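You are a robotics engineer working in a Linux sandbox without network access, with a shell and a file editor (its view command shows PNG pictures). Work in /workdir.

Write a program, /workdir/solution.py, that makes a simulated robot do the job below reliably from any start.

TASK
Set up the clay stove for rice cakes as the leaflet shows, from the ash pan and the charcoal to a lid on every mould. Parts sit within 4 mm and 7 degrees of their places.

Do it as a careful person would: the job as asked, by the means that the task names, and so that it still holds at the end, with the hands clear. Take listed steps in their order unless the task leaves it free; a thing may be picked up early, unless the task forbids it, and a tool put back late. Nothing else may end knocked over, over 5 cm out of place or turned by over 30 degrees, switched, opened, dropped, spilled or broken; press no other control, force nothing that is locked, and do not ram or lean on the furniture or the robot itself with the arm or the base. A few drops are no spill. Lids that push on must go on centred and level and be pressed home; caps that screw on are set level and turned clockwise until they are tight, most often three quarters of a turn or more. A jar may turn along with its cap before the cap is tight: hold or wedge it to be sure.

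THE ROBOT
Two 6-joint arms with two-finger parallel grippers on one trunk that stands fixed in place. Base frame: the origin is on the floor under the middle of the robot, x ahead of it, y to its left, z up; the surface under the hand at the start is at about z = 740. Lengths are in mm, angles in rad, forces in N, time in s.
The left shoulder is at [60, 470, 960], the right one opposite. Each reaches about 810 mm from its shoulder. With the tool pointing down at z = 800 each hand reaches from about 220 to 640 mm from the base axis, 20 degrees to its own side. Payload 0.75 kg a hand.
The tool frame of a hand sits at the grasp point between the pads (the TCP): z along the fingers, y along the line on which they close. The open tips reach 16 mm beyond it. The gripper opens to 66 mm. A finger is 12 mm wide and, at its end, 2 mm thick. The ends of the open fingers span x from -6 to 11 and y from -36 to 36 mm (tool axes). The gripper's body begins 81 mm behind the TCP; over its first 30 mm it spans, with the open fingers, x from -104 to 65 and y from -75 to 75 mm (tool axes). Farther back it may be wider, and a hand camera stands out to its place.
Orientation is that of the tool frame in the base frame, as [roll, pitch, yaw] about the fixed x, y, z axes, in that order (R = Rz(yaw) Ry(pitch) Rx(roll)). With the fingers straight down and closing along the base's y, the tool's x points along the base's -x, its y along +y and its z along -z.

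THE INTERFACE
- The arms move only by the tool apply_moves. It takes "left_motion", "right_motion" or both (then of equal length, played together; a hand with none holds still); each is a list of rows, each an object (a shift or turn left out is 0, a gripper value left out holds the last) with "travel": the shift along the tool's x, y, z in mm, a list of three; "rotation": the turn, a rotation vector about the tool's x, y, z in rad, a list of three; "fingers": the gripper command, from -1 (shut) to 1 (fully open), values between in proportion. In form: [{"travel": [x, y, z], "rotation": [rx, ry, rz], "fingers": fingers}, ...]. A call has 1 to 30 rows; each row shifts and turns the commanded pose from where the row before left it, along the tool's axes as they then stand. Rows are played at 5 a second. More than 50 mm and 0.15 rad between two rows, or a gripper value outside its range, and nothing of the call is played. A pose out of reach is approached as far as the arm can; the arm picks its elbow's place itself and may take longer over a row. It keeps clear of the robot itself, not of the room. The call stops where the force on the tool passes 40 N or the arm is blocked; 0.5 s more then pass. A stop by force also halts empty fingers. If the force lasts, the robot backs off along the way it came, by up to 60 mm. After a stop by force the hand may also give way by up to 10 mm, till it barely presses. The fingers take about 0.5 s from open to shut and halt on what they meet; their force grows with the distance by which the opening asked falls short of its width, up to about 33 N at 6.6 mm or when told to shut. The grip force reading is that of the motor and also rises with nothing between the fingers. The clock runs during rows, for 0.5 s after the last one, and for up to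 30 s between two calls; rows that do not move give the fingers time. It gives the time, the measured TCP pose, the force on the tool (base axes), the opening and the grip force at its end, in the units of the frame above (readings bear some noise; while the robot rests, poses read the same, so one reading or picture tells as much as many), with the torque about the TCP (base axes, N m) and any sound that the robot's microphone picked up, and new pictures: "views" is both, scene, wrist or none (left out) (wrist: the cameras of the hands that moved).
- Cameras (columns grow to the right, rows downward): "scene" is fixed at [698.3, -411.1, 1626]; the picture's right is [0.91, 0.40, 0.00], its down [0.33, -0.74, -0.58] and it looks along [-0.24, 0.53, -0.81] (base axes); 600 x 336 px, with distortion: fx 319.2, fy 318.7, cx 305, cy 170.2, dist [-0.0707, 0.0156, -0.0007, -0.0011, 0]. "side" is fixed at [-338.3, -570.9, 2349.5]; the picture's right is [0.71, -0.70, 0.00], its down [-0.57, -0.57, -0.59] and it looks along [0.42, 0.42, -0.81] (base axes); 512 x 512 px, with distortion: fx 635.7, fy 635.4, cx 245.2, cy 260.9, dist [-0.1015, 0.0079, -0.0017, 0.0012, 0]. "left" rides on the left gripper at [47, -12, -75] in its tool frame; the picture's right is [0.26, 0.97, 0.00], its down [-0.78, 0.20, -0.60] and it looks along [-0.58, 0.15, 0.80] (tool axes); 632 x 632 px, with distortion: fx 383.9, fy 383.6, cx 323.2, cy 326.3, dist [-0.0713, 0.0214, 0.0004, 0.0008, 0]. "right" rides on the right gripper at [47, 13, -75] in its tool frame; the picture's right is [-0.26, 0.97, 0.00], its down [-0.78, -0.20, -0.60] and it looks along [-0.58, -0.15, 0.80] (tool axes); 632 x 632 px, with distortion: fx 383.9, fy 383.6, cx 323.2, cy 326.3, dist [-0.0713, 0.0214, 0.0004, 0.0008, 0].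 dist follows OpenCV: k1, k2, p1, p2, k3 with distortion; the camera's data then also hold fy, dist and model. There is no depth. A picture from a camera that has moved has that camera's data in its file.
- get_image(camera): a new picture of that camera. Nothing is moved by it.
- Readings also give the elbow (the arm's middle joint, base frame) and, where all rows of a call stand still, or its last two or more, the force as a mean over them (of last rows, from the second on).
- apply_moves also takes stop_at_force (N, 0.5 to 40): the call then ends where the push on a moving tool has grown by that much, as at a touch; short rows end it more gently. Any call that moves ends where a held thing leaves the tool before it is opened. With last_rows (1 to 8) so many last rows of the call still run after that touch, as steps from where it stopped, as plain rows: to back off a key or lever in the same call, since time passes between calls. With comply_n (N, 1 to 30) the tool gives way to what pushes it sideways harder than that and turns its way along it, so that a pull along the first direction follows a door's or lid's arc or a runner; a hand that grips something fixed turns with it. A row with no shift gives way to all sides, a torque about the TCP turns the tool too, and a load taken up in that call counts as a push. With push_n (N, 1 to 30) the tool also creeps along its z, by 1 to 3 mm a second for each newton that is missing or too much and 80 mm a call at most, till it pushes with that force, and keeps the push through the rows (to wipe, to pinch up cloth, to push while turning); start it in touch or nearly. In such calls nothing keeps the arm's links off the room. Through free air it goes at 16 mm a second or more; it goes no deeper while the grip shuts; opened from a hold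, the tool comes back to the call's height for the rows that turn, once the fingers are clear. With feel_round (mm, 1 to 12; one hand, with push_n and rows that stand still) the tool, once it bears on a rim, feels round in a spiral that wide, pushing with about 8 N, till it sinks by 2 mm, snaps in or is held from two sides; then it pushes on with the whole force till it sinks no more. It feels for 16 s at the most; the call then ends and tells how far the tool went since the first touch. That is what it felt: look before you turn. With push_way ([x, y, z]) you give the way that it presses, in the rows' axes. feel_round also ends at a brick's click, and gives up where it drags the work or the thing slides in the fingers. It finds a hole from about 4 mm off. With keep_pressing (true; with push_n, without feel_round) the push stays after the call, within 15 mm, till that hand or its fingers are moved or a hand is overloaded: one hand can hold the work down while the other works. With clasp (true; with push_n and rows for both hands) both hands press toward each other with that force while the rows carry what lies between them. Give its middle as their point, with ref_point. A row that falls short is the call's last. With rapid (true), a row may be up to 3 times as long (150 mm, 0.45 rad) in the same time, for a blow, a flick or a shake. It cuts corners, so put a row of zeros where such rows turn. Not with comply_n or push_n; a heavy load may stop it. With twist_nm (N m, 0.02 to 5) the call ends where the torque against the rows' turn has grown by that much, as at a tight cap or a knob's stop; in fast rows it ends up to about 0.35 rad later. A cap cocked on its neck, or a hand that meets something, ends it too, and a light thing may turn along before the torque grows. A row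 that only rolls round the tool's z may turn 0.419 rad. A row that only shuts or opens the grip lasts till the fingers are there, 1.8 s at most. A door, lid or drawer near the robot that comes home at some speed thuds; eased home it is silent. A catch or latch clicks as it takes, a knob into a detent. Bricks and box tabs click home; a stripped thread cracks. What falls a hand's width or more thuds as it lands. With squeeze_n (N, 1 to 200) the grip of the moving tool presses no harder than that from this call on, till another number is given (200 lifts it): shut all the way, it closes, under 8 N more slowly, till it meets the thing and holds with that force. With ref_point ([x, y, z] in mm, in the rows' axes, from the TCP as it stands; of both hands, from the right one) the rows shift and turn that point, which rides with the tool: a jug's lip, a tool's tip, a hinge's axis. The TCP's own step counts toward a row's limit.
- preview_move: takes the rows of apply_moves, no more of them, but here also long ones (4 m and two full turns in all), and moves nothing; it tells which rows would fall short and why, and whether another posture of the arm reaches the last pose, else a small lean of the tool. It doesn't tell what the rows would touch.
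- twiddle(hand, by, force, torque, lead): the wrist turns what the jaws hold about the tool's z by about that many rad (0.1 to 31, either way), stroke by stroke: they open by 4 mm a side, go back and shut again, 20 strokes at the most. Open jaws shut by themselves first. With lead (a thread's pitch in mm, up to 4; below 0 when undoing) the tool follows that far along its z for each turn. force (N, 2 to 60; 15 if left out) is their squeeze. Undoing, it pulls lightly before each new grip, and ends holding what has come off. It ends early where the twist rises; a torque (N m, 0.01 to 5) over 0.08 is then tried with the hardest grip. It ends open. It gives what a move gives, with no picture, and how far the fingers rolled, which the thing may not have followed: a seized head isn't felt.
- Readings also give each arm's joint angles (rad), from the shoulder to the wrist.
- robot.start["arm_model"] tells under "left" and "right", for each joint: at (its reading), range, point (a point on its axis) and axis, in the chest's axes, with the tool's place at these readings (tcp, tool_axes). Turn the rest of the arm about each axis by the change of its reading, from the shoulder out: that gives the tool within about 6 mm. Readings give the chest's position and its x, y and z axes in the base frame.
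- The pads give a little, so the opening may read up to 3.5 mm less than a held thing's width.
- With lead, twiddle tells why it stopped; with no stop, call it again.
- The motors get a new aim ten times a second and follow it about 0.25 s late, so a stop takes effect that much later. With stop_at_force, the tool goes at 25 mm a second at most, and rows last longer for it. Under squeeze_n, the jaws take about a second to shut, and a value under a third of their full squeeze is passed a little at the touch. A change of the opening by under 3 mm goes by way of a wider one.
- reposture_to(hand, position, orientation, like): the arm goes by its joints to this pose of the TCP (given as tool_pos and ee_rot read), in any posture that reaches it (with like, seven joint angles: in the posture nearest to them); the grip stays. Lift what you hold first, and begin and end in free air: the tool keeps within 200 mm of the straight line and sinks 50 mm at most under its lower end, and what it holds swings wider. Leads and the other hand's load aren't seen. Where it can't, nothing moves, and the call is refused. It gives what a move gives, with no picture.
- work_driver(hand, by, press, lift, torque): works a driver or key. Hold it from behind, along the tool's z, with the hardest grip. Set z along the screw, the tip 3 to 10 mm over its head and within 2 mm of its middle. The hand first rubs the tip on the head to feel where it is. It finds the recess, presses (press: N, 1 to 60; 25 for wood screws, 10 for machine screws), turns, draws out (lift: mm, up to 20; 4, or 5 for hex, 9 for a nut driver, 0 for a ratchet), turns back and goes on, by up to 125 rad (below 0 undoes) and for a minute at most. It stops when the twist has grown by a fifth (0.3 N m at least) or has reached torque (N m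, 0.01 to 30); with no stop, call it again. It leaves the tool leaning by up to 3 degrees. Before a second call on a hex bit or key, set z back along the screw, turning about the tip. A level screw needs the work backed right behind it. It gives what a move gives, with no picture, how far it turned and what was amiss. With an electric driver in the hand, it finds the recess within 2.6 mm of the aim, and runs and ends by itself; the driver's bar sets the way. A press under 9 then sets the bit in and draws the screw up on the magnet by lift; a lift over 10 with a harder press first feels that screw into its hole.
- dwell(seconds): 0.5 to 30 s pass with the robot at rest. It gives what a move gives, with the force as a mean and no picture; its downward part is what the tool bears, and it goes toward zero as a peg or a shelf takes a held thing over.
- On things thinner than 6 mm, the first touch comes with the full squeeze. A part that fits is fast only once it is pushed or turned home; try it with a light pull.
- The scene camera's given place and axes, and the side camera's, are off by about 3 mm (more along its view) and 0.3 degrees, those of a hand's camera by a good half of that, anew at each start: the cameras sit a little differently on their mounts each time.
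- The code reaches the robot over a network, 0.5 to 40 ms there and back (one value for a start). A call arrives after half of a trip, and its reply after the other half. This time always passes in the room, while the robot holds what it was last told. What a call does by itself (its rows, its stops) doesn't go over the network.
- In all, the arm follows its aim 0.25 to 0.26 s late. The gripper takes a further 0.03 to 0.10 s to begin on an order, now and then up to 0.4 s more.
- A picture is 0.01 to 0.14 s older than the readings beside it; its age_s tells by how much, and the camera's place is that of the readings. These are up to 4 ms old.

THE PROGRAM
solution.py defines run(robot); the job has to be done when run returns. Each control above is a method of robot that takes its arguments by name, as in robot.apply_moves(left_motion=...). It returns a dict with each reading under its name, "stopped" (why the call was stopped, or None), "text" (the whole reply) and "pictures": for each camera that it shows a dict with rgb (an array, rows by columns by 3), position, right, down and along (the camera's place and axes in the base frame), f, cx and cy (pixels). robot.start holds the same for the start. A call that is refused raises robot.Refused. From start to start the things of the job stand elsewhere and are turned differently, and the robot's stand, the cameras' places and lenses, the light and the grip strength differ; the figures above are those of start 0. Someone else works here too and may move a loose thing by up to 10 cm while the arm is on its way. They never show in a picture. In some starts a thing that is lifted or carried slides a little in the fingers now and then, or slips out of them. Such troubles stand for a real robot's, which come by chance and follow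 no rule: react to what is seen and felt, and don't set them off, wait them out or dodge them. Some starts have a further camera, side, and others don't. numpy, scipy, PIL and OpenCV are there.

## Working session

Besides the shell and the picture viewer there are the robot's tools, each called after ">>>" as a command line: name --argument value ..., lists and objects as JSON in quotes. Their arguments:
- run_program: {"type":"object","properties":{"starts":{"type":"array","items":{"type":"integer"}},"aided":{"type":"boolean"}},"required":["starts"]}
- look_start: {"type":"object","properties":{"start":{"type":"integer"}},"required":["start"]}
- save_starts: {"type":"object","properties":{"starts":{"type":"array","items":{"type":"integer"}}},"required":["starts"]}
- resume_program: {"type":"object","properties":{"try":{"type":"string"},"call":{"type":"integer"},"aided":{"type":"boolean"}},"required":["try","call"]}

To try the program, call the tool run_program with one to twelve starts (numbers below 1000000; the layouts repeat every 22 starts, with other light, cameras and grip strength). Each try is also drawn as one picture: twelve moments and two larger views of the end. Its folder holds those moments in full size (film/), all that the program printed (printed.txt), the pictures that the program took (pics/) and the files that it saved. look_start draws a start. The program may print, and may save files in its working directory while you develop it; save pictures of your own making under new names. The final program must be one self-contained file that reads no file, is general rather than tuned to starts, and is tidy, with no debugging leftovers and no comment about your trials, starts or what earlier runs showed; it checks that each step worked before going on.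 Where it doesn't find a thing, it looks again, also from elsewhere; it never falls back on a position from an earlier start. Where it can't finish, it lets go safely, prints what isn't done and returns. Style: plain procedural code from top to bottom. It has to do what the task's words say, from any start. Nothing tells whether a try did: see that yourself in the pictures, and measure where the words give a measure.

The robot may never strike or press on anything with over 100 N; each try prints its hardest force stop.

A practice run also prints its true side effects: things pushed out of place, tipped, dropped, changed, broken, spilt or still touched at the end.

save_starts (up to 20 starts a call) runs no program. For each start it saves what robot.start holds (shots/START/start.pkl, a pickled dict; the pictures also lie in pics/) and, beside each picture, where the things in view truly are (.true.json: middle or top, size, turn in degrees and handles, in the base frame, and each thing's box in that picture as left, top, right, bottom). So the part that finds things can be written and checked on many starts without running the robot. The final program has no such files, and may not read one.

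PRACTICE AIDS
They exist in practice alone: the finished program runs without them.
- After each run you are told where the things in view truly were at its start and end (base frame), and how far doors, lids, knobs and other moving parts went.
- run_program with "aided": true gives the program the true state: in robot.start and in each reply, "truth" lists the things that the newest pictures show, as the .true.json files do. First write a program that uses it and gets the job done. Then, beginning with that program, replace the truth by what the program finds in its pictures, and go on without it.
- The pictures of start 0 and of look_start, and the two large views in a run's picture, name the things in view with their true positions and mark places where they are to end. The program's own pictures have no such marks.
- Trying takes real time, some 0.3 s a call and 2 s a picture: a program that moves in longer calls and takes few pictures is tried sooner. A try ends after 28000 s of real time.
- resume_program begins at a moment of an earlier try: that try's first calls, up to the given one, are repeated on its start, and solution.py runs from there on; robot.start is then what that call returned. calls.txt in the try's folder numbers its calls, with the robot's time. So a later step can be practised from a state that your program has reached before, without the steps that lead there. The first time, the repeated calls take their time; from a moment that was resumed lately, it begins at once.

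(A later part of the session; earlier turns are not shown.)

```bash
cd /workdir; cat src/p1_motion.py
```

```text
"""Sets up the clay stove: ash pan, charcoal basket, mould plate, seven moulds, seven lids.

Lengths are in mm and angles in rad. Poses are 4 x 4 matrices in the base frame.
The hand cameras find the parts and, while they do, calibrate the arms.
"""
from itertools import islice, takewhile
from types import SimpleNamespace as Record

import cv2
import numpy as np
from scipy.spatial.transform import Rotation

DEG = np.pi / 180
TABLE = 740.0
UP = np.array([0.0, 0.0, 1.0])
inv = np.linalg.inv
norm = np.linalg.norm


class Trouble(Exception):
    """A step that could not be done."""


# ---------------------------------------------------------------- poses

def rot_x(a):
    c, s = np.cos(a), np.sin(a)
    return np.array([[1, 0, 0], [0, c, -s], [0, s, c]])


def rot_y(a):
    c, s = np.cos(a), np.sin(a)
    return np.array([[c, 0, s], [0, 1, 0], [-s, 0, c]])


def rot_z(a):
    c, s = np.cos(a), np.sin(a)
    return np.array([[c, -s, 0], [s, c, 0], [0, 0, 1]])


def frame(place, axes=None):
    pose = np.eye(4)
    pose[:3, 3] = place
    if axes is not None:
        pose[:3, :3] = axes
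    return pose


def nudge(step):
    """The pose of a shift and a rotation vector."""
    return frame(step[:3], cv2.Rodrigues(np.array(step[3:], float))[0])


def step_of(pose):
    return np.r_[pose[:3, 3], Rotation.from_matrix(pose[:3, :3]).as_rotvec()]


def adjoint(pose):
    """Turns a small step given in this pose's own axes into one in the axes that hold it."""
    axes = pose[:3, :3]
    return np.block([[axes, np.cross(pose[:3, 3], axes.T).T], [np.zeros((3, 3)), axes]])


def carried(pose, points):
    return np.asarray(points, float) @ pose[:3, :3].T + pose[:3, 3]


def shifted(pose, by):
    return frame(by) @ pose


def spun(pose, point, angle):
    """The pose, turned about the vertical through a point."""
    return frame(point, rot_z(angle)) @ frame(-point) @ pose


def wrap(angle, period=2 * np.pi):
    return (angle + period / 2) % period - period / 2


def way(angle):
    return np.array([np.cos(angle), np.sin(angle), 0.0])


def bearing(vector):
    return np.arctan2(vector[1], vector[0])


def lean_of(pose):
    return np.arccos(np.clip(pose[2, 2], -1, 1))


def upright(pose, turn=0.0):
    return frame(pose[:3, 3], rot_z(bearing(pose[:3, 0]) + turn))


def on_table(pose):
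    return frame([*pose[:2, 3], TABLE], upright(pose)[:3, :3])


def hand_axes(heading, tilt):
    """Fingers down, camera looking toward the heading, finger tips swung that way by the tilt."""
    return rot_z(heading) @ rot_y(-tilt) @ np.diag([-1.0, 1.0, -1.0])


# ---------------------------------------------------------------- arm model

SHOULDERS = {'left': np.array([60.0, 470.0, 960.0]), 'right': np.array([60.0, -470.0, 960.0])}
JOINT_SIGNS = {'left': np.array([-1, 1, 1, -1, 1, -1]), 'right': np.ones(6)}
JOINT_LOW = np.array([-2.9, -1.7, 0.42, -2.4, 0.16, -2.88])
JOINT_HIGH = np.array([2.9, 1.218, 3.0, 2.4, 2.15, 2.88])
UPPER_ARM, CRANK, FOREARM, HAND = np.hypot(60, 300), np.arctan2(60, 300), 300.0, 199.7
TOOL_AXES = np.array([[0.0, 0, 1], [0, 1, 0], [-1, 0, 0]])
WRIST_REACH = 602.0

# Spread of an arm's unknown errors: joint zeros, joint scales, sag per N m, sag per N m of
# the load, shoulder place and lean, link lengths, tool place and lean, and a local rest.
ERROR_SPREAD = np.r_[np.array([1, 1, 1.2, 2.5, 2.5, 2.5]) * DEG, np.full(6, 0.004),
                     np.array([0.1, 0.15, 0.6, 0.6]) * DEG, np.array([0.15, 0.2, 0.8, 0.8]) * DEG,
                     [10, 10, 10, 0.3 * DEG, 0.3 * DEG], [3, 3], [2, 2, 2, 0.3 * DEG, 0.3 * DEG],
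                     np.full(3, 0.6), np.full(3, 0.12 * DEG)]
ERRORS = len(ERROR_SPREAD)


def links(q, longer=(0.0, 0.0)):
    """Joint axes, elbow, wrist and tool pose, from the shoulder."""
    waist = rot_z(q[0])
    upper = waist @ rot_y(q[1] + CRANK)
    elbow = upper[:, 2] * (UPPER_ARM + longer[0])
    fore = waist @ rot_y(q[1] + q[2] - np.pi / 2)
    wrist = elbow + fore[:, 0] * (FOREARM + longer[1])
    hand = fore @ rot_x(q[3]) @ rot_y(q[4])
    axes = np.array([UP, waist[:, 1], waist[:, 1], fore[:, 0], hand[:, 1], hand[:, 0]])
    return axes, elbow, wrist, frame(wrist + hand[:, 0] * HAND, hand @ rot_x(q[5]) @ TOOL_AXES)


def ideal_pose(arm, q):
    return shifted(links(q)[3], arm.shoulder)


def ideal_joints(arm, pose):
    wrist = pose[:3, 3] - pose[:3, 2] * HAND - arm.shoulder
    span = np.clip(norm(wrist), 50, UPPER_ARM + FOREARM - 0.1)
    waist = bearing(wrist)
    rise = np.arccos((UPPER_ARM ** 2 + span ** 2 - FOREARM ** 2) / (2 * UPPER_ARM * span))
    shoulder = np.arctan2(np.hypot(wrist[0], wrist[1]), wrist[2]) - rise - CRANK
    elbow = np.arccos((span ** 2 - UPPER_ARM ** 2 - FOREARM ** 2) / (2 * UPPER_ARM * FOREARM)) + CRANK
    m = (rot_z(waist) @ rot_y(shoulder + elbow - np.pi / 2)).T @ pose[:3, :3] @ TOOL_AXES.T
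    return np.array([waist, shoulder, elbow, np.arctan2(m[1, 0], -m[2, 0]),
                     np.arccos(np.clip(m[0, 0], -1, 1)), np.arctan2(m[0, 1], m[0, 2])])


def torques(arm, q):
    """Joint torques (N m) from the arm's own weight and from its load."""
    axes, elbow, wrist, tool = links(q)
    pivots = np.array([np.zeros(3), np.zeros(3), elbow, wrist, wrist, wrist])

    def of(mass, place, joints):
        lever = (place - pivots) / 1000
        return 9.81 * mass * (axes[:, 1] * lever[:, 0] - axes[:, 0] * lever[:, 1]) * (np.arange(6) < joints)

    own = of(0.8, 0.7 * elbow, 2) + of(0.7, 0.45 * elbow + 0.55 * wrist, 3) + of(0.75, carried(tool, [-8, 0, -110]), 6)
    load = of(arm.held.mass, carried(tool, arm.grasp[:3, 3]), 6) if arm.held else np.zeros(6)
    return own, load


def true_pose(arm, q, errors=None, weight=None):
    """Where the tool truly is at these joint readings, by the calibration so far."""
    e = arm.errors if errors is None else errors
    own, load = weight or torques(arm, q)
    bent = q + e[:6] + e[6:12] * (q - [0, 0.3, 1.7, 0, 1.2, 0])
    bent[1:5] += e[12:16] * (own - [0, 6, 2.7, 0, 0, 0])[1:5] + e[16:20] * load[1:5]
    base = nudge(np.r_[arm.shoulder + e[20:23], e[23:25], 0])
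    return base @ links(bent, e[25:27])[3] @ nudge(np.r_[e[27:32], 0] + e[32:])


def joints_for(arm, pose, rounds=3):
    """Joint readings that put the tool truly at this pose."""
    aim = pose
    for _ in range(rounds):
        q = ideal_joints(arm, aim)
        aim = ideal_pose(arm, q) @ inv(true_pose(arm, q)) @ pose
    return ideal_joints(arm, aim)


def joint_room(q):
    return min((q - JOINT_LOW).min(), (JOINT_HIGH - q).min())


def within_reach(arm, pose):
    """The pose, drawn toward the shoulder as far as the arm's length demands."""
    wrist = pose[:3, 3] - pose[:3, 2] * HAND - arm.shoulder
    beyond = norm(wrist[:2]) - np.sqrt(max((WRIST_REACH - 8) ** 2 - wrist[2] ** 2, 1e4))
    return shifted(pose, -max(beyond, 0) * way(bearing(wrist)))


def tool(arm):
    return true_pose(arm, arm.q)


# ---------------------------------------------------------------- moving

# A joint comes to rest short of its command by: a constant, friction, sag, friction that
# grows with the weight, and sag from the load. These are first guesses; the arm learns its own.
LAG_GUESS = DEG * np.array([[0, 0.2, 0, 0, 0], [0, 0.2, -0.1, 0.16, -0.9], [0, 0.25, 0, 0.08, -0.9],
                            [0, 0.25, 0, 0, -1.5], [0, 0.4, 0, 0, -1.5], [0, 0.3, 0, 0, 0]])
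LAG_SPREAD = DEG * np.array([0.4, 0.15, 0.08, 0.04, 0.5])
STICKING = 0.12 * DEG


def new_arm(name):
    return Record(name=name, shoulder=SHOULDERS[name], errors=np.zeros(ERRORS), held=None, grasp=None,
                  lag=LAG_GUESS.copy(), lag_doubt=np.tile(np.diag(LAG_SPREAD ** 2), (6, 1, 1)),
                  going=np.zeros(6), adrift=True, white=np.full(3, 170.0), mount=None, mount_known=False,
                  looked_from=np.eye(4), view=None, parked=False, failed_at=[], daring=0.0, leaflet=np.array([700.0, 400.0]))


def note(job, reply):
    job.reply = reply
    for arm in job.arms:
        arm.q = np.delete(reply[arm.name + '_joint angles'], 2) * JOINT_SIGNS[arm.name]
        arm.opening = reply[arm.name + '_opening']


def read_pose(job, arm):
    turn = Rotation.from_euler('xyz', job.reply[arm.name + '_ee_rot'])
    return frame(job.reply[arm.name + '_tool_pos'], turn.as_matrix())


def lag_terms(arm, q, going):
    own, load = torques(arm, q)
    return np.c_[np.ones(6), going, own, going * np.abs(own), load]


def learn_lag(arm, driven):
    terms = lag_terms(arm, arm.q, arm.going)
    for j in np.flatnonzero(driven):
        doubt = arm.lag_doubt[j] + np.diag([0.06 * DEG, 0.04 * DEG, 0, 0, 0]) ** 2
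        gain = doubt @ terms[j] / (terms[j] @ doubt @ terms[j] + (0.1 * DEG) ** 2)
        arm.lag[j] += gain * np.clip(arm.command[j] - arm.q[j] - terms[j] @ arm.lag[j], -DEG, DEG)
        arm.lag_doubt[j] = doubt - np.outer(gain, terms[j] @ doubt)


def resting_command(arm):
    """The command under which the arm stays where it is and presses on nothing."""
    q = np.clip(arm.q, JOINT_LOW, JOINT_HIGH)
    return q + (lag_terms(arm, q, np.zeros(6)) * arm.lag).sum(1)


def anchor(job, arm):
    """Makes the arm's command known again by sending it to where it is. For free air only."""
    command = resting_command(arm)
    pose = ideal_pose(arm, command)
    try:
        note(job, job.robot.reposture_to(hand=arm.name, position=pose[:3, 3].tolist(),
                                         orientation=Rotation.from_matrix(pose[:3, :3]).as_euler('xyz').tolist(),
                                         like=np.insert(command * JOINT_SIGNS[arm.name], 2, 0).tolist()))
    except job.robot.Refused:
        return
    arm.command, arm.adrift = command, False


def send(job, arm, rows, views='none'):
    """Plays rows. Returns False where an arm was stopped or fell short, which changes its command."""
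    note(job, job.robot.apply_moves(**{arm.name + '_motion': rows}, views=views))
    halted = job.reply['stopped'] or 'out of reach' in job.reply['text']
    for each in job.arms:
        if halted and (each is arm or each.name in str(job.reply['stopped'])):
            each.command, each.adrift = ideal_joints(each, read_pose(job, each)), True
    return not halted


def play(job, arm, commands, opening=None, picture=False):
    """Plays joint commands as rows. Tells whether all of them were played."""
    poses, rows = [ideal_pose(arm, q) for q in [arm.command] + commands], []
    for start, end in zip(poses, poses[1:]):
        whole = step_of(inv(start) @ end)
        count = int(max(norm(whole[:3]) / 47, norm(whole[3:]) / 0.142)) + 1
        travel, turn = whole[:3] / count, whole[3:] / count
        rows += [{'travel': Rotation.from_rotvec(-i * turn).apply(travel).tolist(), 'rotation': turn.tolist()} for i in range(count)]
    arm.command = commands[-1]
    rows += [{}] * picture
    if opening is not None:
        rows[0]['fingers'] = opening / 33 - 1
    return all(send(job, arm, rows[i:i + 30], 'wrist' if picture and i + 30 >= len(rows) else 'none') for i in range(0, len(rows), 30))


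def follow(job, arm, poses, touching=False, **options):
    """Leads the tool through true poses, commanding each joint beyond its friction."""
    expected, command, commands = arm.q.copy(), arm.command.copy(), []
    driven = np.zeros(6, bool)
    for pose in poses:
        q = joints_for(arm, pose)
        moves = np.abs(q - expected) > STICKING
        arm.going = np.where(moves, np.sign(q - expected), arm.going)
        expected = np.where(moves, q, expected)
        command = np.where(moves, q + (lag_terms(arm, q, arm.going) * arm.lag).sum(1), command)
        commands.append(command)
        driven |= moves
    arm.parked = False
    done = play(job, arm, commands, **options)
    if done and not touching and not arm.adrift:
        learn_lag(arm, driven)
    return done


def eased(count):
    """Shares of a way that start and end gently."""
    pace = np.minimum(1, 0.45 * np.minimum(np.arange(count) + 1, count - np.arange(count)))
    return np.cumsum(pace) / pace.sum()


def line(start, end, pace=20.0):
    turn = step_of(inv(start) @ end)[3:]
    shift = end[:3, 3] - start[:3, 3]
    count = int(max(norm(shift) / pace, norm(turn) / 0.09) + 0.6) + 1
    return [shifted(start @ nudge(np.r_[0, 0, 0, turn * t]), shift * t) for t in eased(count)]


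def swing(arm, start, end, pace=42.0):
    """A way round the shoulder on which height, tilt and wrist roll change evenly."""
    def numbers(pose):
        wrist = pose[:3, 3] - pose[:3, 2] * HAND - arm.shoulder
        own = rot_z(-bearing(wrist)) @ pose[:3, :3]
        lean = np.cross(-UP, own[:, 2])
        lean *= np.arccos(np.clip(-own[2, 2], -1, 1)) / max(norm(lean), 1e-9)
        upright = nudge(np.r_[0, 0, 0, -lean])[:3, :3] @ own
        return np.r_[bearing(wrist), norm(wrist[:2]), pose[2, 3], lean[:2], bearing(-upright[:, 0])]

    def pose_at(n):
        axes = rot_z(n[0]) @ nudge([0, 0, 0, n[3], n[4], 0])[:3, :3] @ hand_axes(n[5], 0)
        place = arm.shoulder + n[1] * way(n[0]) + axes[:, 2] * HAND
        return frame([place[0], place[1], n[2]], axes)

    a, b = numbers(start), numbers(end)
    gap = b - a
    length = norm([gap[0] * max(a[1], b[1]), gap[1], gap[2]]) + HAND * norm(gap[3:5])
    count = int(max(length / pace, norm([gap[0] + gap[5], gap[3], gap[4]]) / 0.13) + 1.5) + 1
    return [pose_at(a + gap * t) for t in eased(count)]


def miss(arm, pose):
    return tool(arm)[:3, 3] - pose[:3, 3]


def grip(job, arm, opening):
    """Sets the fingers to an opening and gives them time."""
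    send(job, arm, [{'fingers': opening / 33 - 1}])
```

```bash
cd /workdir; sed -n 1,340p src/p2_vision.py
```

```text
# ---------------------------------------------------------------- shapes

# Picture layers in which edges are sought: redness, paleness and blackness.
CLAY, LIGHT, BLACK = range(3)
FAR, ALL, NEAR = -1, 0, 1


def arc(layer, radius, height, inside=1, side=ALL, centre=(0, 0), count=48):
    """Edge points on a circle, as rows of place, direction, facing and layer.

    The layer is higher to the left of the direction. A point shows where it faces the camera.
    """
    out = np.array([way(a) for a in (np.arange(count) + 0.5) * 2 * np.pi / count])
    facing = out * side if side else np.tile(UP, (count, 1))
    return np.c_[radius * out + [*centre, height], inside * np.cross(UP, out), facing, np.full(count, layer)]


def bar(layer, start, end, count, facing=UP):
    places = np.linspace(start, end, count)
    direction = (places[-1] - places[0]) / norm(places[-1] - places[0])
    return np.c_[places, np.tile([*direction, *facing, layer], (count, 1))]


def both_sides(edge, axis):
    flip = np.where(np.arange(3) == axis, -1, 1)
    return np.r_[edge, edge * np.r_[flip, -flip, flip, 1]]


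def clear_of_lugs(edge):
    return edge[np.abs(edge[:, 1]) > 21]


def hole_arcs(layer, radius, height, side):
    return np.vstack([arc(layer, radius, height, -1, side, hole[:2], 20) for hole in HOLES])


def outline(*edges):
    """Edges in one table, with their number in a last column."""
    return np.vstack([np.c_[edge, np.full(len(edge), i)] for i, edge in enumerate(edges)])


def block(xs, ys, zs):
    return np.array([(x, y, z) for x in xs for y in ys for z in zs], float)


def drum(x, y, radius, heights):
    return np.array([radius * way(a) + [x, y, z] for z in heights for a in np.arange(24) * np.pi / 12])


# Each part is described from the middle of its underside. The stove's opening faces -y, its
# notches and the plate's lugs lie on x, and the pan's handle points along -y.
HOLES = [np.zeros(3)] + [67.8 * way((30 + 60 * i) * DEG) for i in range(6)]
NOTCHES = both_sides(both_sides(bar(CLAY, (116, 18, 120.6), (124, 18, 120.6), 5), 0), 1)
JAMBS = both_sides(bar(CLAY, (36.5, -105.4, 33), (36.5, -105.4, 11), 14, (0, -1, 0)), 0)
LINTEL = arc(CLAY, 111, 34.5, 1, NEAR, count=144)[101:115]
PAN_ENDS = [bar(LIGHT, (-28, 74.2, 20.8), (28, 74.2, 20.8), 12), bar(LIGHT, (30, -37.9, 31.5), (-30, -37.9, 31.5), 12),
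            both_sides(bar(CLAY, (6.8, -73, 23), (6.8, -48, 23), 7, (-1, 0, 0)), 0),
            both_sides(bar(CLAY, (6.3, -73, 9), (6.3, -48, 9), 7, (1, 0, 0)), 0),
            bar(CLAY, (-4, -77.4, 10.5), (4, -77.4, 10.5), 5, (0, -1, 0))]
BASKET_TOP = [arc(LIGHT, 52.7, 32, -1), arc(LIGHT, 8.6, 56.5, count=16)]
EDGES = {
    'stove': outline(clear_of_lugs(arc(CLAY, 126.7, 119.4, 1, FAR, count=120)),
                     clear_of_lugs(arc(CLAY, 114.6, 120.8, -1, NEAR, count=96)),
                     clear_of_lugs(arc(CLAY, 114.1, 111.9, -1, FAR, count=96)),
                     arc(CLAY, 122.5, 82.5, -1, NEAR, count=72), arc(CLAY, 124.8, 95.2, 1, NEAR, count=72),
                     arc(CLAY, 108.6, 0, 1, NEAR), NOTCHES, JAMBS, LINTEL),
    'pan': outline(both_sides(bar(LIGHT, (32, 70, 23), (32, -30, 23), 18), 0), *PAN_ENDS),
    'basket': outline(arc(BLACK, 53.6, 0, 1, NEAR), arc(LIGHT, 54.8, 32.2, 1, NEAR), *BASKET_TOP),
    'plate': outline(clear_of_lugs(arc(CLAY, 111.7, 10.6, 1, FAR, count=64)),
                     clear_of_lugs(arc(CLAY, 111.5, 0.4, 1, NEAR, count=64)),
                     hole_arcs(CLAY, 24.2, 10.6, NEAR), hole_arcs(CLAY, 24.4, 0.9, FAR),
                     both_sides(both_sides(bar(CLAY, (125, 14.8, 10.7), (114, 14.8, 10.7), 5, (0, -1, 0)), 0), 1),
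                     both_sides(both_sides(bar(CLAY, (125, 14.3, 0.5), (114, 14.3, 0.5), 5, (0, 1, 0)), 0), 1)),
    'mould': outline(arc(CLAY, 24.4, 22.5, -1, NEAR), arc(CLAY, 28.7, 22, 1, FAR), arc(CLAY, 28.3, 13.5, 1, NEAR)),
    'lid': outline(arc(CLAY, 28.9, 8.6, 1, FAR), arc(CLAY, 28.9, 6, 1, NEAR)),
}
EDGES_AT_STOVE = {
    'pan': outline(both_sides(bar(CLAY, (35.1, 74, 23.6), (35.1, 20, 23.6), 14), 0),
                   bar(CLAY, (-30, 77, 22.3), (30, 77, 22.3), 14),
                   both_sides(bar(CLAY, (41.6, -38, 30), (41.6, -38, 8), 7, (0, -1, 0)), 0), *PAN_ENDS),
    'basket': outline(arc(LIGHT, 54.8, 32.2), *BASKET_TOP),
    'plate': outline(hole_arcs(LIGHT, 24.15, 10.9, NEAR), hole_arcs(LIGHT, 24.35, 11, FAR)),
    'lid': outline(arc(LIGHT, 28.9, 9)),
}

# Upright rings that fill each part: middle x and y, inner and outer radius, bottom and top.
SOLIDS = {
    'stove': [(0, 0, 0, 107, 0, 8), (0, 0, 0, 109.5, 8, 45), (0, 0, 88, 114, 45, 62), (0, 0, 96, 120, 62, 82),
              (0, 0, 101, 123, 82, 110), (0, 0, 115, 125.5, 110, 118)],
    'pan': [(0, 45, 0, 46, 0, 23), (0, -8, 0, 48, 0, 30), (0, -60, 0, 16, 0, 23)],
    'basket': [(0, 0, 0, 55, 0, 32), (0, 0, 0, 9, 32, 56)],
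    'plate': [(0, 0, 0, 111.5, 0, 10.5), (113, 0, 0, 17, 0, 10.5), (-113, 0, 0, 17, 0, 10.5)],
    'mould': [(0, 0, 0, 28, 12.5, 22.5), (0, 0, 0, 21, 0, 12.5)],
    'lid': [(0, 0, 0, 29, 6, 9), (0, 0, 0, 21, 0, 13), (0, 0, 0, 9, 13, 34)],
    'all lids': [(0, 0, 0, 96, 118, 140), (0, 0, 0, 76, 140, 161)],
}

# Convex pieces that cover each part.
HULLS = {kind: [drum(x, y, outer, heights) for x, y, _, outer, *heights in SOLIDS[kind]] for kind in SOLIDS}
HULLS['pan'] = [block((-35, 0, 35), (-10, 20, 50, 77), (0, 22)), block((-42, -20, 20, 42), (-39, -36), (0, 32)),
                block((-35, 35), (-36, -10), (23,)), block((-6, 6), (-78, -60, -39), (8, 23))]
RADIUS = {'stove': 126.5, 'pan': 80.0, 'basket': 55.0, 'plate': 127.0, 'mould': 28.0, 'lid': 29.0}
MASS = {'stove': 0.0, 'pan': 0.15, 'basket': 0.2, 'plate': 0.6, 'mould': 0.03, 'lid': 0.03}
COUNT = {'stove': 1, 'plate': 1, 'basket': 1, 'pan': 1, 'mould': 7, 'lid': 7}

# The middle of the pads' working ends, in the tool's frame.
PAD = np.array([3.0, 0.0, 11.0])


def finger_edges(opening):
    half = opening / 2
    return outline(both_sides(bar(BLACK, (-3.2, half + 0.4, 10.9), (-18.5, half + 4.6, -31.3), 14), 1),
                   both_sides(bar(BLACK, (13.1, half + 11.8, -8.7), (8.5, half + 3.6, 12.5), 12), 1),
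                   both_sides(bar(BLACK, (5.0, half, 15.6), (0.8, half, 15.6), 6), 1))


def finger_corners(opening, side):
    corners = np.array([(-2, -0.3, 16), (8.3, -0.3, 16), (8.3, 2.7, 16), (14, 13, -10), (-11, 2.2, -10),
                        (-23, 5.4, -43), (-29, 7, -58), (25, 5, -43), (23, 26, -40), (-40, 45, -55), (-45, 90, -62)])
    return (corners + [0, opening / 2, 0]) * [1, side, 1]


def solids_of(things):
    """The upright rings that fill these parts. Those of a part that leans are the taller for it."""
    rings = []
    for thing in things:
        pose = place(thing)
        for x, y, inner, outer, low, high in SOLIDS[thing.kind]:
            ends = carried(pose, [(x, y, low), (x, y, high)])
            sway = max(outer * norm(pose[:2, 2]) - 2, 0)
            rings.append([*ends[0, :2], inner, outer, ends[:, 2].min() - sway, ends[:, 2].max() + sway])
    return np.array(rings).reshape(-1, 6)


def hidden_by(rings, points, eye):
    """Which points the rings hide from the eye."""
    run = (eye - points)[:, None]
    rise = np.copysign(np.maximum(np.abs(run[..., 2]), 1), run[..., 2])
    low, high = np.sort([(rings[:, i] - points[:, 2:]) / rise for i in (4, 5)], 0)
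    low, high = np.maximum(low, np.minimum(1.5 / np.abs(rise), 0.04)), np.minimum(high, 1)
    start, run = points[:, None, :2] - rings[:, :2], run[..., :2]
    closest = np.clip(-(start * run).sum(2) / ((run * run).sum(2) + 1e-9), low, high)
    near, first, last = (norm(start + run * share[..., None], axis=2) for share in (closest, low, high))
    return ((high > low) & (near < rings[:, 3] + 0.7) & (np.maximum(first, last) > rings[:, 2])).any(1)


# ---------------------------------------------------------------- pictures

def project(view, points):
    lens = view.lens
    depth = np.maximum(points[..., 2], 1)
    x, y = points[..., 0] / depth, points[..., 1] / depth
    k1, k2, p1, p2 = lens['dist'][:4]
    r2 = np.minimum(x * x + y * y, 3)
    gain = 1 + k1 * r2 + k2 * r2 * r2
    return np.stack([lens['f'] * (x * gain + 2 * p1 * x * y + p2 * (r2 + 2 * x * x)) + lens['cx'],
                     lens['fy'] * (y * gain + p1 * (r2 + 2 * y * y) + 2 * p2 * x * y) + lens['cy']], -1)


def sample(image, pixels):
    pixels = pixels.astype(np.float32)
    return cv2.remap(image, pixels[..., 0], pixels[..., 1], cv2.INTER_LINEAR)


def shadow(view, points):
    """The pixels that a convex thing covers, given its points in the camera's frame."""
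    hull = cv2.convexHull(np.clip(project(view, points), -3000, 3000).astype(np.int32))
    return cv2.fillConvexPoly(np.zeros_like(view.free), hull, 1)


def blank_out(view, pixels):
    view.free &= 1 - cv2.dilate(pixels, cv2.getStructuringElement(cv2.MORPH_ELLIPSE, (9, 9)))


def take_view(job, arm):
    """The hand camera's last picture, white balanced and split into layers."""
    picture = job.reply['pictures'][arm.name]
    rgb = cv2.GaussianBlur(picture['rgb'].astype(np.float32), (0, 0), 0.7)
    pixels = rgb[:len(rgb) * 2 // 3:4, ::4].reshape(-1, 3)
    plain = pixels[(pixels.min(1) > 80) & (pixels.max(1) < 1.6 * pixels.min(1))]
    if len(plain) > 0.1 * len(pixels):
        arm.white = np.median(plain, 0)
    rgb *= 170 / arm.white
    red = rgb[..., 0]
    view = Record(arm=arm, time=job.reply['clock'], lens=picture, rgb=rgb)
    view.layers = np.dstack([red - rgb[..., 2], rgb[..., 1:].mean(2), -np.minimum(red, 110)])
    view.slopes = [cv2.GaussianBlur(cv2.Sobel(view.layers, -1, 1 - i, i, scale=1 / 8), (0, 0), 1.2) for i in (0, 1)]
    view.free = np.pad(np.ones((red.shape[0] - 10, red.shape[1] - 10), np.uint8), 5)
    if arm.mount is None:
        axes = Rotation.from_matrix(np.array([picture['right'], picture['down'], picture['along']]).T)
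        arm.mount = inv(read_pose(job, arm)) @ frame(picture['position'], axes.as_matrix())
    if not arm.mount_known and arm.opening > 60:
        found = fit(view, finger_edges(arm.opening), inv(arm.mount), np.diag([1.5] * 3 + [0.2 * DEG] * 3) ** 2, 3.5)
        if found.support > 0.8:
            arm.mount, arm.mount_known = inv(found.pose), True
    for side in (-1, 1):
        blank_out(view, shadow(view, carried(inv(arm.mount), finger_corners(arm.opening, side))))
    return view


def colours_at(view, points):
    """How much of each colour the picture has at a grid of points in the camera's frame."""
    pixels = project(view, points)
    red, green, blue = np.moveaxis(sample(view.rgb, pixels), 2, 0)
    clay = np.clip(((red - blue) / (red + 15) - 0.25) / 0.2, 0, 1)
    return {'clay': clay, 'bright': clay * np.clip((red - blue - 65) / 40, 0, 1),
            'tan': clay * np.clip((green - 42) / 20, 0, 1), 'black': np.clip((65 - red) / 20, 0, 1) * (1 - clay),
            'steel': np.clip((blue - red) / (red + 15) / 0.05, 0, 1),
            'free': (sample(view.free, pixels) * (points[..., 2] > 20)).astype(np.float32)}


def camera(arm):
    return tool(arm) @ arm.mount


def in_sight(view, edges, pose):
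    """Which edge points face the camera and fall on the free part of the picture."""
    toward = inv(pose)[:3, 3] - edges[:, :3]
    points = carried(pose, edges[:, :3])
    facing = (toward * edges[:, 6:9]).sum(1) > 0
    return facing & (points[:, 2] > 20) & (sample(view.free, project(view, points)[None])[0] > 0)


def edge_marks(view, edges, pose):
    """Pixels of the edge points, their uphill normals, and how a step of the part moves them."""
    points = carried(pose, edges[:, :3])
    pixels = project(view, points)
    moves = np.stack([(project(view, points + 0.1 * axis) - pixels) / 0.1 for axis in pose[:3, :3].T], 1)
    along = (moves * edges[:, 3:6, None]).sum(1)
    normals = along[:, ::-1] * [1, -1] / (norm(along, axis=1)[:, None] + 1e-9)
    pull = (moves * normals[:, None]).sum(2)
    return pixels, normals, np.c_[pull, np.cross(edges[:, :3], pull)]


def pick_layer(values, edges):
    return values[np.arange(len(edges)), ..., edges[:, 9].astype(int)]


def seek_edges(view, edges, pixels, normals, reach):
    """Distance along each normal to the best edge, and how steep that edge is."""
    steps = np.arange(-np.ceil(reach) - 2, np.ceil(reach) + 3)
    profile = pick_layer(sample(view.layers, pixels[:, None] + steps[:, None] * normals[:, None]), edges)
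    slope = (profile[:, 2:] - profile[:, :-2]) / 2
    before, here, after = slope[:, :-2], slope[:, 1:-1], slope[:, 2:]
    peaks = np.where((here >= before) & (here > after), here, 0)
    best = np.arange(len(edges)), (np.sqrt(np.maximum(peaks, 0)) * np.exp(-(steps[2:-2] / reach) ** 2)).argmax(1)
    fine = (before - after)[best] / np.minimum(2 * (before - 2 * here + after)[best], -1e-6)
    return steps[2:-2][best[1]] + np.clip(fine, -1, 1), peaks[best]


def best_shift(view, edges, pixels, normals, reach):
    """The shift in the picture that lays the edge points on the most edges."""
    steps = np.linspace(-reach, reach, 2 * int(min(reach / 1.5, 14)) + 1)
    shifts = np.stack(np.meshgrid(steps, steps), -1).reshape(-1, 2)
    moved = pixels[:, None] + shifts
    slope = sum(pick_layer(sample(view.slopes[i], moved), edges) * normals[:, i:i + 1] for i in (0, 1))
    return shifts[(np.tanh(slope / 8).mean(0) - 0.08 * (norm(shifts, axis=1) / reach) ** 2).argmax()]


def fit(view, edges, guess, doubt, slack):
    """Fits edges to the picture, from a pose in the camera's frame that may be some mm off.

    Gives the pose, the step that leads there from the guess, the doubt that is left, and the
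    share of the edge points that lie on an edge of the picture.
    """
    groups = np.eye(int(edges[:, 10].max()) + 1)[edges[:, 10].astype(int)]
    pixels, normals, pulls = edge_marks(view, edges, guess)
    scale = view.lens['f'] / np.median(carried(guess, edges[:, :3])[:, 2])
    reach = np.clip(slack * scale, 3, 45)
    offsets = normals @ best_shift(view, edges, pixels, normals, reach)
    prior = np.zeros((6 + groups.shape[1],) * 2)
    prior[:6, :6] = inv(doubt)
    prior[6:, 6:] = np.eye(groups.shape[1]) / (0.3 ** 2 + (0.2 * scale) ** 2)
    step = np.linalg.solve(pulls.T @ pulls / 4 + prior[:6, :6], pulls.T @ offsets / 4)
    close = max(1.2, 0.45 * scale)
    for share in (0.6, 0.4, 0.25, 0.15, 0, 0):
        width = max(reach * share, 2.2 * close)
        pixels, normals, pulls = edge_marks(view, edges, guess @ nudge(step))
        offsets, steepness = seek_edges(view, edges, pixels, normals, width)
        terms, wanted, rest = np.c_[pulls, groups], offsets + pulls @ step, offsets
        for _ in range(3):
            weights = np.clip((steepness - 1.5) / 4, 0, 1) / (1 + (rest / (0.4 * width)) ** 2) ** 2 / (0.25 * width) ** 2
            knowledge = terms.T * weights @ terms + prior
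            solution = np.linalg.solve(knowledge, terms.T * weights @ wanted)
            rest = wanted - terms @ solution
        step = solution[:6]
    on_edge = (steepness > 2.5) & (np.abs(wanted - pulls @ step) < 1.5 * close) & (np.abs(rest) < close)
    return Record(pose=guess @ nudge(step), step=step, doubt=inv(knowledge)[:6, :6], support=on_edge.mean(),
                  surprise=step @ prior[:6, :6] @ step, edges=edges, on_edge=on_edge)


# ---------------------------------------------------------------- the map

# One Kalman filter holds the errors of both arms and six numbers for each part at rest.
# A part that has been put into the stove has its pose relative to the stove.
ON_TABLE = np.array([1, 1, 0.2, 0.15 * DEG, 0.15 * DEG, 1])
IN_HAND = np.array([1.5, 0.7, 1.5, 1.5 * DEG, 3 * DEG, 1.5 * DEG])
ENOUGH_SUPPORT = {'stove': 0.55, 'pan': 0.6, 'basket': 0.5, 'plate': 0.6, 'mould': 0.62, 'lid': 0.62}


def place(thing):
    return place(thing.base) @ thing.pose if thing.base else thing.pose


def spot(thing):
    return place(thing)[:3, 3]


def parts(job, kind):
    return [thing for thing in job.things if thing.kind == kind]


def stove_of(job):
    return parts(job, 'stove')[0]


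def slots(job, thing):
    return 2 * ERRORS + 6 * [other is thing for other in job.things].index(True) + np.arange(6)


def arm_slots(job, arm):
    return ERRORS * (arm is job.arms[1]) + np.arange(ERRORS)


def remember(job, kind, pose, spread, base=None, sightings=0):
    thing = Record(kind=kind, mass=MASS[kind], pose=pose, base=base, sightings=sightings, misses=0, seen=None,
                   seated=False, covered=False)
    job.things.append(thing)
    job.doubt = np.pad(job.doubt, (0, 6))
    job.doubt[-6:, -6:] = np.diag(np.square(spread))
    return thing


def forget(job, thing):
    gone = slots(job, thing)
    job.doubt = np.delete(np.delete(job.doubt, gone, 0), gone, 1)
    job.things = [other for other in job.things if other is not thing]
```

```bash
cd /workdir; sed -n 340,670p src/p2_vision.py
```

```text
def loosen(job, thing, shift, turn):
    own = slots(job, thing)[[0, 1, 5]]
    job.doubt[own, own] += np.square([shift, shift, turn])


def let_calibration_age(job, arm):
    """The local part of the calibration fades with the way gone since the last look."""
    gone = step_of(inv(arm.looked_from) @ tool(arm))
    keep = np.exp(-0.05 - norm(gone[:3]) / 200 - norm(gone[3:]))
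    local = arm_slots(job, arm)[-6:]
    arm.errors[-6:] *= keep
    job.doubt[local] *= keep
    job.doubt[:, local] *= keep
    job.doubt[local, local] += (1 - keep ** 2) * ERROR_SPREAD[-6:] ** 2
    arm.looked_from = tool(arm)


def error_effects(arm):
    """How each calibration number moves the tool, in its own axes."""
    weight, back = torques(arm, arm.q), inv(tool(arm))
    changes = np.diag(0.01 * ERROR_SPREAD)
    return np.array([step_of(back @ true_pose(arm, arm.q, arm.errors + change, weight)) for change in changes]).T / changes.sum(0)


def edges_at(job, kind, pose):
    """The edges that a part shows at this pose, against the table or against the stove."""
    for stove in parts(job, 'stove') if kind in EDGES_AT_STOVE else ():
        x, y, z = carried(inv(stove.pose), pose[:3, 3])
        if z > 3 and (np.hypot(x, y) < 130 or (kind == 'pan' and abs(x) < 12 and -225 < y < 0)):
            return EDGES_AT_STOVE[kind]
    return EDGES[kind]


def visible_edges(job, view, thing, pose):
    """The part's edge points that the view should show, and the share that they make up."""
    eye, edges = camera(view.arm), edges_at(job, thing.kind, pose)
    facing = ((carried(inv(pose), eye[:3, 3]) - edges[:, :3]) * edges[:, 6:9]).sum(1) > 0
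    edges = edges[in_sight(view, edges, inv(eye) @ pose)]
    if len(edges):
        others = [other for other in job.things if other.sightings and (other is not thing or thing.kind == 'stove')]
        edges = edges[~hidden_by(solids_of(others), carried(pose, edges[:, :3]), eye[:3, 3])]
    return edges, len(edges) / max(facing.sum(), 1)


def mistaken(view, thing, pose):
    """Whether what fits as a lid on the stove has a mould's dark hollow in place of a pale dome."""
    colours = colours_at(view, carried(pose, drum(0, 0, 13, [7]))[None])
    return thing.kind == 'lid' and thing.base and ((colours['tan'] - 0.7) * colours['free']).sum() < 1


def sight(job, view, thing, slack=None):
    """Fits a known part in the view and lets the filter learn from it.

    Gives True if it is there, False if it is not, and None if the view cannot tell.
    """
    if thing.kind == 'stove' and thing.sightings and job.doubt.diagonal()[slots(job, thing)[5]] > (3 * DEG) ** 2:
        turned = turned_to_fit(view, 'stove', thing.pose, 30)
        if turned is None:
            return None
        thing.pose = turned
    arm, pose = view.arm, place(thing)
    edges, share = visible_edges(job, view, thing, pose)
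    guess = inv(camera(arm)) @ pose
    if len(edges) < 16 or norm(guess[:3, 3]) > 520 + 1.5 * RADIUS[thing.kind]:
        return None
    effect = np.zeros((6, len(job.doubt)))
    effect[:, slots(job, thing)] = np.eye(6)
    if thing.base:
        effect[:, slots(job, thing.base)] = adjoint(inv(thing.pose))
    effect[:, arm_slots(job, arm)] = -adjoint(inv(pose) @ tool(arm)) @ view.effects
    doubt = effect @ job.doubt @ effect.T + np.diag([0.25, 0.25, 0.3] + [0.3 / RADIUS[thing.kind]] * 3) ** 2
    slack = slack or 1.5 + 2.5 * np.sqrt(np.linalg.eigvalsh(doubt[:3, :3]).max())
    glimpse = share < 0.25
    if glimpse and (slack > 13 or not thing.sightings):
        return None
    found = fit(view, edges, guess, doubt, slack)
    if found.support < ENOUGH_SUPPORT[thing.kind] + 0.12 * glimpse or found.surprise > 30 or mistaken(view, thing, found.pose):
        return False if share > 0.55 else None
    gain = job.doubt @ effect.T @ inv(doubt)
    change = gain @ found.step
    job.doubt -= gain @ (doubt - found.doubt - np.diag(0.03 * found.step) ** 2) @ gain.T
    job.doubt = (job.doubt + job.doubt.T) / 2
    for each in job.arms:
        each.errors += change[arm_slots(job, each)]
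    for other, step in zip(job.things, change[2 * ERRORS:].reshape(-1, 6)):
        other.pose = other.pose @ nudge(step)
    thing.sightings, thing.misses, thing.seen, thing.found = thing.sightings + 1, 0, view.time, found
    if thing.seated:
        thing.base.misses = 0
    return True


def sight_known(job, view):
    """Sights every known part, the large and near ones first, and marks those that are gone."""
    eye = camera(view.arm)[:3, 3]
    for thing in sorted(job.things, key=lambda other: norm(spot(other) - eye) / RADIUS[other.kind]):
        if not thing.covered and sight(job, view, thing) is False and not thing.seated:
            kept = job.doubt.copy()
            loosen(job, thing, 8, 5 * DEG)
            if not sight(job, view, thing):
                job.doubt = kept
                thing.misses += 1


# ---------------------------------------------------------------- finding parts

CELL = 3.2

# How high above the table each part sits in the stove.
LEVEL = {'basket': 43.8, 'plate': 111.9, 'mould': 110.1, 'lid': 127.0}
PAN_HOME = frame([0, -75.5, 7.7])
PAN_NOSE = np.array([0.0, 77.0, 0.0])


def band(inner, outer):
    return lambda x, y: (np.hypot(x, y) >= inner) & (np.hypot(x, y) < outer)


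def box(half, near, far):
    return lambda x, y: (np.abs(x) < half) & (y > near) & (y < far)


def hole_patches(x, y):
    return np.any([np.hypot(x - hole[0], y - hole[1]) < 17 for hole in HOLES], 0)


# Seen from above at a height, over a range of turns, a part shows these colours in these patches.
LOOKS = {
    'stove': (120, [0], [('bright', 1, band(113, 125)), ('bright', -0.7, band(85, 106)), ('clay', -0.3, band(132, 144))]),
    'plate': (8, range(0, 60, 10), [('clay', 1, band(94, 106)), ('clay', -0.6, hole_patches), ('clay', -0.6, band(118, 128))]),
    'basket': (26, [0], [('black', 1, band(0, 50)), ('black', -1, band(64, 76))]),
    'pan': (17, range(0, 360, 10), [('steel', 0.6, box(30, -34, 72)), ('clay', 0.7, box(5, -73, -46)),
                                    ('clay', -0.7, lambda x, y: box(24, -88, -30)(x, y) & ~box(11, -82, -38)(x, y)),
                                    ('steel', -0.5, lambda x, y: box(58, -40, 98)(x, y) & ~box(46, -40, 86)(x, y))]),
    'mould': (19, [0], [('clay', 1, band(0, 25)), ('tan', -1, band(0, 19)), ('clay', -1, band(34, 41))]),
    'lid': (10, [0], [('tan', 1, band(0, 25)), ('clay', -1, band(34, 41))]),
}


def candidates(view, kind):
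    """Poses on the table at which the view has the colours of that kind of part, the likeliest first."""
    height, turns, patches = LOOKS[kind]
    eye = camera(view.arm)
    grid = np.dstack(np.meshgrid(np.arange(90, 900, CELL), eye[1, 3] + np.arange(-520, 520, CELL), [TABLE + height]))
    colours = colours_at(view, carried(inv(eye), grid))
    size = int((RADIUS[kind] + 24) / CELL)
    xs, ys = np.meshgrid(*[np.arange(-size, size + 1) * CELL] * 2)
    scores = np.zeros((len(turns),) + grid.shape[:2], np.float32)
    for score, turn in zip(scores, np.array(turns) * DEG):
        for colour, weight, inside in patches:
            mask = inside(xs * np.cos(turn) + ys * np.sin(turn), ys * np.cos(turn) - xs * np.sin(turn))
            kernel = (mask / mask.sum()).astype(np.float32)
            shown = cv2.filter2D(colours['free'], -1, kernel, borderType=cv2.BORDER_CONSTANT)
            total = cv2.filter2D(colours[colour] * colours['free'], -1, kernel, borderType=cv2.BORDER_CONSTANT)
            score += np.where(shown > 0.55, weight * total / np.maximum(shown, 0.55), -1)
    best = scores.max(0)
    peaks = np.argwhere((best == cv2.dilate(best, np.ones((size, size)))) & (best > 0.42))
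    peaks = sorted(map(tuple, peaks), key=lambda peak: -best[peak])[:3 * COUNT[kind]]
    return [frame([*grid[peak][:2], TABLE], rot_z(turns[scores[:, peak[0], peak[1]].argmax()] * DEG)) for peak in peaks]


def match(view, edges, pose):
    """How well these edges lie on the picture's, from 0 to 1."""
    shown = edges[in_sight(view, edges, pose)]
    if len(shown) < len(edges) / 4:
        return 0
    offsets, steepness = seek_edges(view, shown, *edge_marks(view, shown, pose)[:2], 2.5)
    return (np.tanh(steepness / 8) * np.exp(-(offsets / 2.5) ** 2)).sum() / max(len(shown), len(edges) / 2)


def turned_to_fit(view, kind, pose, degrees):
    """The pose of the stove or the plate, turned by up to so many degrees to fit its notches or lugs. None if they do not show."""
    guess, edges = inv(camera(view.arm)) @ pose, EDGES[kind]
    rims = edges[(edges[:, 10] < 2) & in_sight(view, edges, guess)]
    if len(rims) < 25:
        return None
    centred = fit(view, rims, guess, np.diag([15, 15, 15, 0.07, 0.07, 1e-3]) ** 2, 14).pose
    keys = NOTCHES if kind == 'stove' else edges[edges[:, 10] >= 2]
    score, turn = max((match(view, keys, centred @ frame(0, rot_z(a))), a) for a in np.arange(-degrees, degrees, 0.75) * DEG)
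    return pose @ frame(0, rot_z(turn)) if score > 0.3 else None


def fitted_pan(view, pose):
    """The pose near this one at which the pan's edges fit best. Its thin walls mislead a fit that starts askew."""
    eye, doubt = camera(view.arm), np.diag([8, 8, 6, 0.03, 0.03, 0.03]) ** 2
    edges = EDGES['pan'][in_sight(view, EDGES['pan'], inv(eye) @ pose)]
    if len(edges) < 16:
        return None
    fits = [fit(view, edges, inv(eye) @ upright(pose, turn * DEG), doubt, 10) for turn in (0, 4, -4, 8, -8)]
    return on_table(eye @ max(fits, key=lambda found: found.support).pose)


def edge_grain(image):
    """For each pixel, the edge's direction as a doubled angle, so that it does not matter which side is the darker."""
    dx, dy = (cv2.Sobel(image, -1, 1 - i, i, scale=1 / 8) for i in (0, 1))
    return np.dstack([(dx * dx - dy * dy).sum(2), (2 * dx * dy).sum(2)]) / ((dx * dx + dy * dy).sum(2, keepdims=True) + 6 ** 2)


def plate_pattern(turn):
    """The edge grain of the plate from above."""
    steps = np.arange(-42, 43) * CELL
    points = carried(frame(0, rot_z(-turn)), np.dstack(np.meshgrid(steps, steps, [0])))
    x, y = np.abs(points[..., 0]), np.abs(points[..., 1])
    holes = norm(points[:, :, None] - np.array(HOLES), axis=3).min(2) - 24.2
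    depth = np.minimum(holes, np.maximum(111.5 - np.hypot(x, y), np.minimum(127 - x, 14.5 - y)))
    return edge_grain(np.dstack([8 * np.tanh(depth / 4)] * 2).astype(np.float32))


def fallen_plate(view, stove):
    """The pose, relative to the stove, of a plate that lies on its rim or leans against it. None if there is none."""
    planes = [(frame(120 * UP), 40)]
    for lean in np.array([27, 36, 45]) * DEG:
        foot = frame([126.5 + min(120 / np.tan(lean), 223 * np.cos(lean)), 0, 0], rot_y(lean))
        planes += [(frame(0, rot_z(turn)) @ foot @ frame([-111.5, 0, 0]), 10) for turn in ROUND]
    patterns, options = [(plate_pattern(turn), turn) for turn in np.arange(0, 180, 4) * DEG], []
    for plane, cells in planes:
        seen_from, steps = inv(camera(view.arm)) @ stove.pose @ plane, np.arange(-42 - cells, 43 + cells) * CELL
        if seen_from[2, 3] > 100 and -seen_from[:3, 2] @ seen_from[:3, 3] > 0.5 * norm(seen_from[:3, 3]):
            pixels = project(view, carried(seen_from, np.dstack(np.meshgrid(steps, steps, [10.5]))))
            grain = edge_grain(sample(view.layers[..., :2], pixels)) * sample(view.free, pixels)[..., None]
            for pattern, turn in patterns:
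                _, score, _, (x, y) = cv2.minMaxLoc(cv2.matchTemplate(grain, pattern, cv2.TM_CCORR))
                options.append((score / norm(pattern, axis=2).sum(), plane @ frame([steps[x + 42], steps[y + 42], 0], rot_z(turn))))
    score, pose = max(options, key=lambda option: option[0], default=(0, None))
    return pose if score > 0.4 else None


def leaflet_gap(arm, points):
    """How far the points are from the leaflet, which leans back behind the stove and to the left of it."""
    x, y, z = points.T
    return np.maximum(arm.leaflet[0] + 0.3 * (z - TABLE) - x, arm.leaflet[1] - y).min()


def guesses(job, view, kind):
    """Where a lacking part may be: pose, base, spread and slack.

    The leaflet's drawings do not count. The pan may stick in the doorway, and a part that was dropped may lie on the stove.
    """
    stove = next((thing for thing in parts(job, 'stove') if thing.seen == view.time and kind == job.kind), None)
    if stove and kind == 'pan':
        seen_from = inv(camera(view.arm)) @ stove.pose
        depths = [shifted(PAN_HOME, [0, -out, 0]) for out in range(0, 112, 2)]
        yield max(depths, key=lambda pose: match(view, EDGES_AT_STOVE[kind], seen_from @ pose)), stove, [1.5, 4, 2, 0.04, 0.02, 0.02], 5
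    for pose in candidates(view, kind):
        points = carried(pose, [(0, 0, 0), PAN_NOSE] if kind == 'pan' else [(0, 0, 0)])
        near = [other for other in job.things
                if norm((points - spot(other))[:, :2], axis=1).min() < 0.7 * max(RADIUS[other.kind], RADIUS[kind])]
        if leaflet_gap(view.arm, pose[None, :3, 3]) > 0 and all(other.misses or (kind == 'stove' and other.base) for other in near):
            if kind in ('stove', 'plate', 'pan'):
                pose = fitted_pan(view, pose) if kind == 'pan' else turned_to_fit(view, kind, pose, 90)
            if pose is not None:
                yield pose, None, ON_TABLE * [150, 150, 1, 1, 1, 0.2], 5 + 0.06 * RADIUS[kind]
    if kind == job.kind == 'plate':
        pose = fallen_plate(view, stove_of(job))
        if pose is not None:
            yield pose, stove_of(job), [8, 8, 8, 0.08, 0.08, 0.06], 8
    for point in block(*[np.arange(-96, 97, 32)] * 2, [LEVEL[kind]]) if stove and kind in ('basket', 'mould', 'lid') else ():
        to_eye = camera(view.arm)[:3, 3] - carried(stove.pose, point)
        if norm(point[:2]) + RADIUS[kind] < 140 and to_eye[2] > 0.6 * norm(to_eye):
            yield frame(point), stove, [20, 20, 6, 0.12, 0.12, 0.1], 18


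def discover(job, view, kind):
    """Adds the parts of a kind that the view shows and the map lacks."""
    for pose, base, spread, slack in guesses(job, view, kind):
        known = [other for other in parts(job, kind) if not other.misses]
        if kind not in lacking(job):
            return
        thing = remember(job, kind, pose, spread, base)
        if not sight(job, view, thing, slack) or any(norm(spot(other) - spot(thing)) < RADIUS[kind] for other in known):
            forget(job, thing)
            continue
        old = min((other for other in parts(job, kind) if other.misses), key=lambda other: norm(spot(other) - spot(thing)), default=None)
        if old:
            if kind == 'stove' and thing.pose[:3, 0] @ old.pose[:3, 0] < 0:
                turn_half_round(job, thing)
            for other in job.things:
                other.base = thing if other.base is old else other.base
            forget(job, old)


def turn_half_round(job, thing):
    own, half = slots(job, thing), frame(0, rot_z(np.pi))
    thing.pose = thing.pose @ half
    job.doubt[own] = adjoint(half) @ job.doubt[own]
    job.doubt[:, own] = job.doubt[:, own] @ adjoint(half).T


def lacking(job):
    """The kinds of which the map has fewer parts than the job."""
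    known = [thing.kind for thing in job.things + [arm.held for arm in job.arms] if thing and not thing.misses]
    return [kind for kind in COUNT if known.count(kind) < COUNT[kind]]


def sight_held(job, view):
    """Fits the held part, which may have slid or swung in the fingers, and blanks it out of the view."""
    arm, kind = view.arm, view.arm.held.kind
    edges, fits = edges_at(job, kind, tool(arm) @ arm.grasp), []
    into_part = adjoint(inv(arm.grasp) @ frame(PAD))
    for give, swung in [(1, 0)] + [(2.5, angle * DEG) for angle in (0, 5, -5, 10, -10, 16, -16, 24, -24)]:
        guess = inv(arm.mount) @ frame(PAD, rot_y(swung)) @ frame(-PAD) @ arm.grasp
        shown = edges[in_sight(view, edges, guess)]
        if len(shown) > 12 and not any(found.support > 0.85 for _, found in fits):
            found = fit(view, shown, guess, into_part @ np.diag(IN_HAND * give) ** 2 @ into_part.T, 3.0 * give)
            if found.support > ENOUGH_SUPPORT[kind] and found.surprise < 30:
                fits.append((found.support - 0.04 * give - 0.3 * abs(swung), found))
    arm.held.seen = view.time if fits else None
    if fits:
        arm.held.found = max(fits, key=lambda option: option[0])[1]
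        arm.grasp = arm.mount @ arm.held.found.pose
    pose = inv(arm.mount) @ arm.grasp
    covered = np.max([shadow(view, carried(pose, hull)) for hull in HULLS[kind]], 0)
    for x, y, _ in HOLES if kind == 'plate' else ():
        covered &= 1 - np.min([shadow(view, carried(pose, drum(x, y, 24, [z]))) for z in (0, 10.5)], 0)
    blank_out(view, covered)


def look(job, arm, seek=False):
    """Works the hand camera's last picture into the map."""
    let_calibration_age(job, arm)
    view = arm.view = take_view(job, arm)
    view.effects = error_effects(arm)
    if arm.held:
        sight_held(job, view)
    sight_known(job, view)
    for kind in lacking(job):
        if seek or any(thing.misses for thing in parts(job, kind)):
            discover(job, view, kind)
    return view
```

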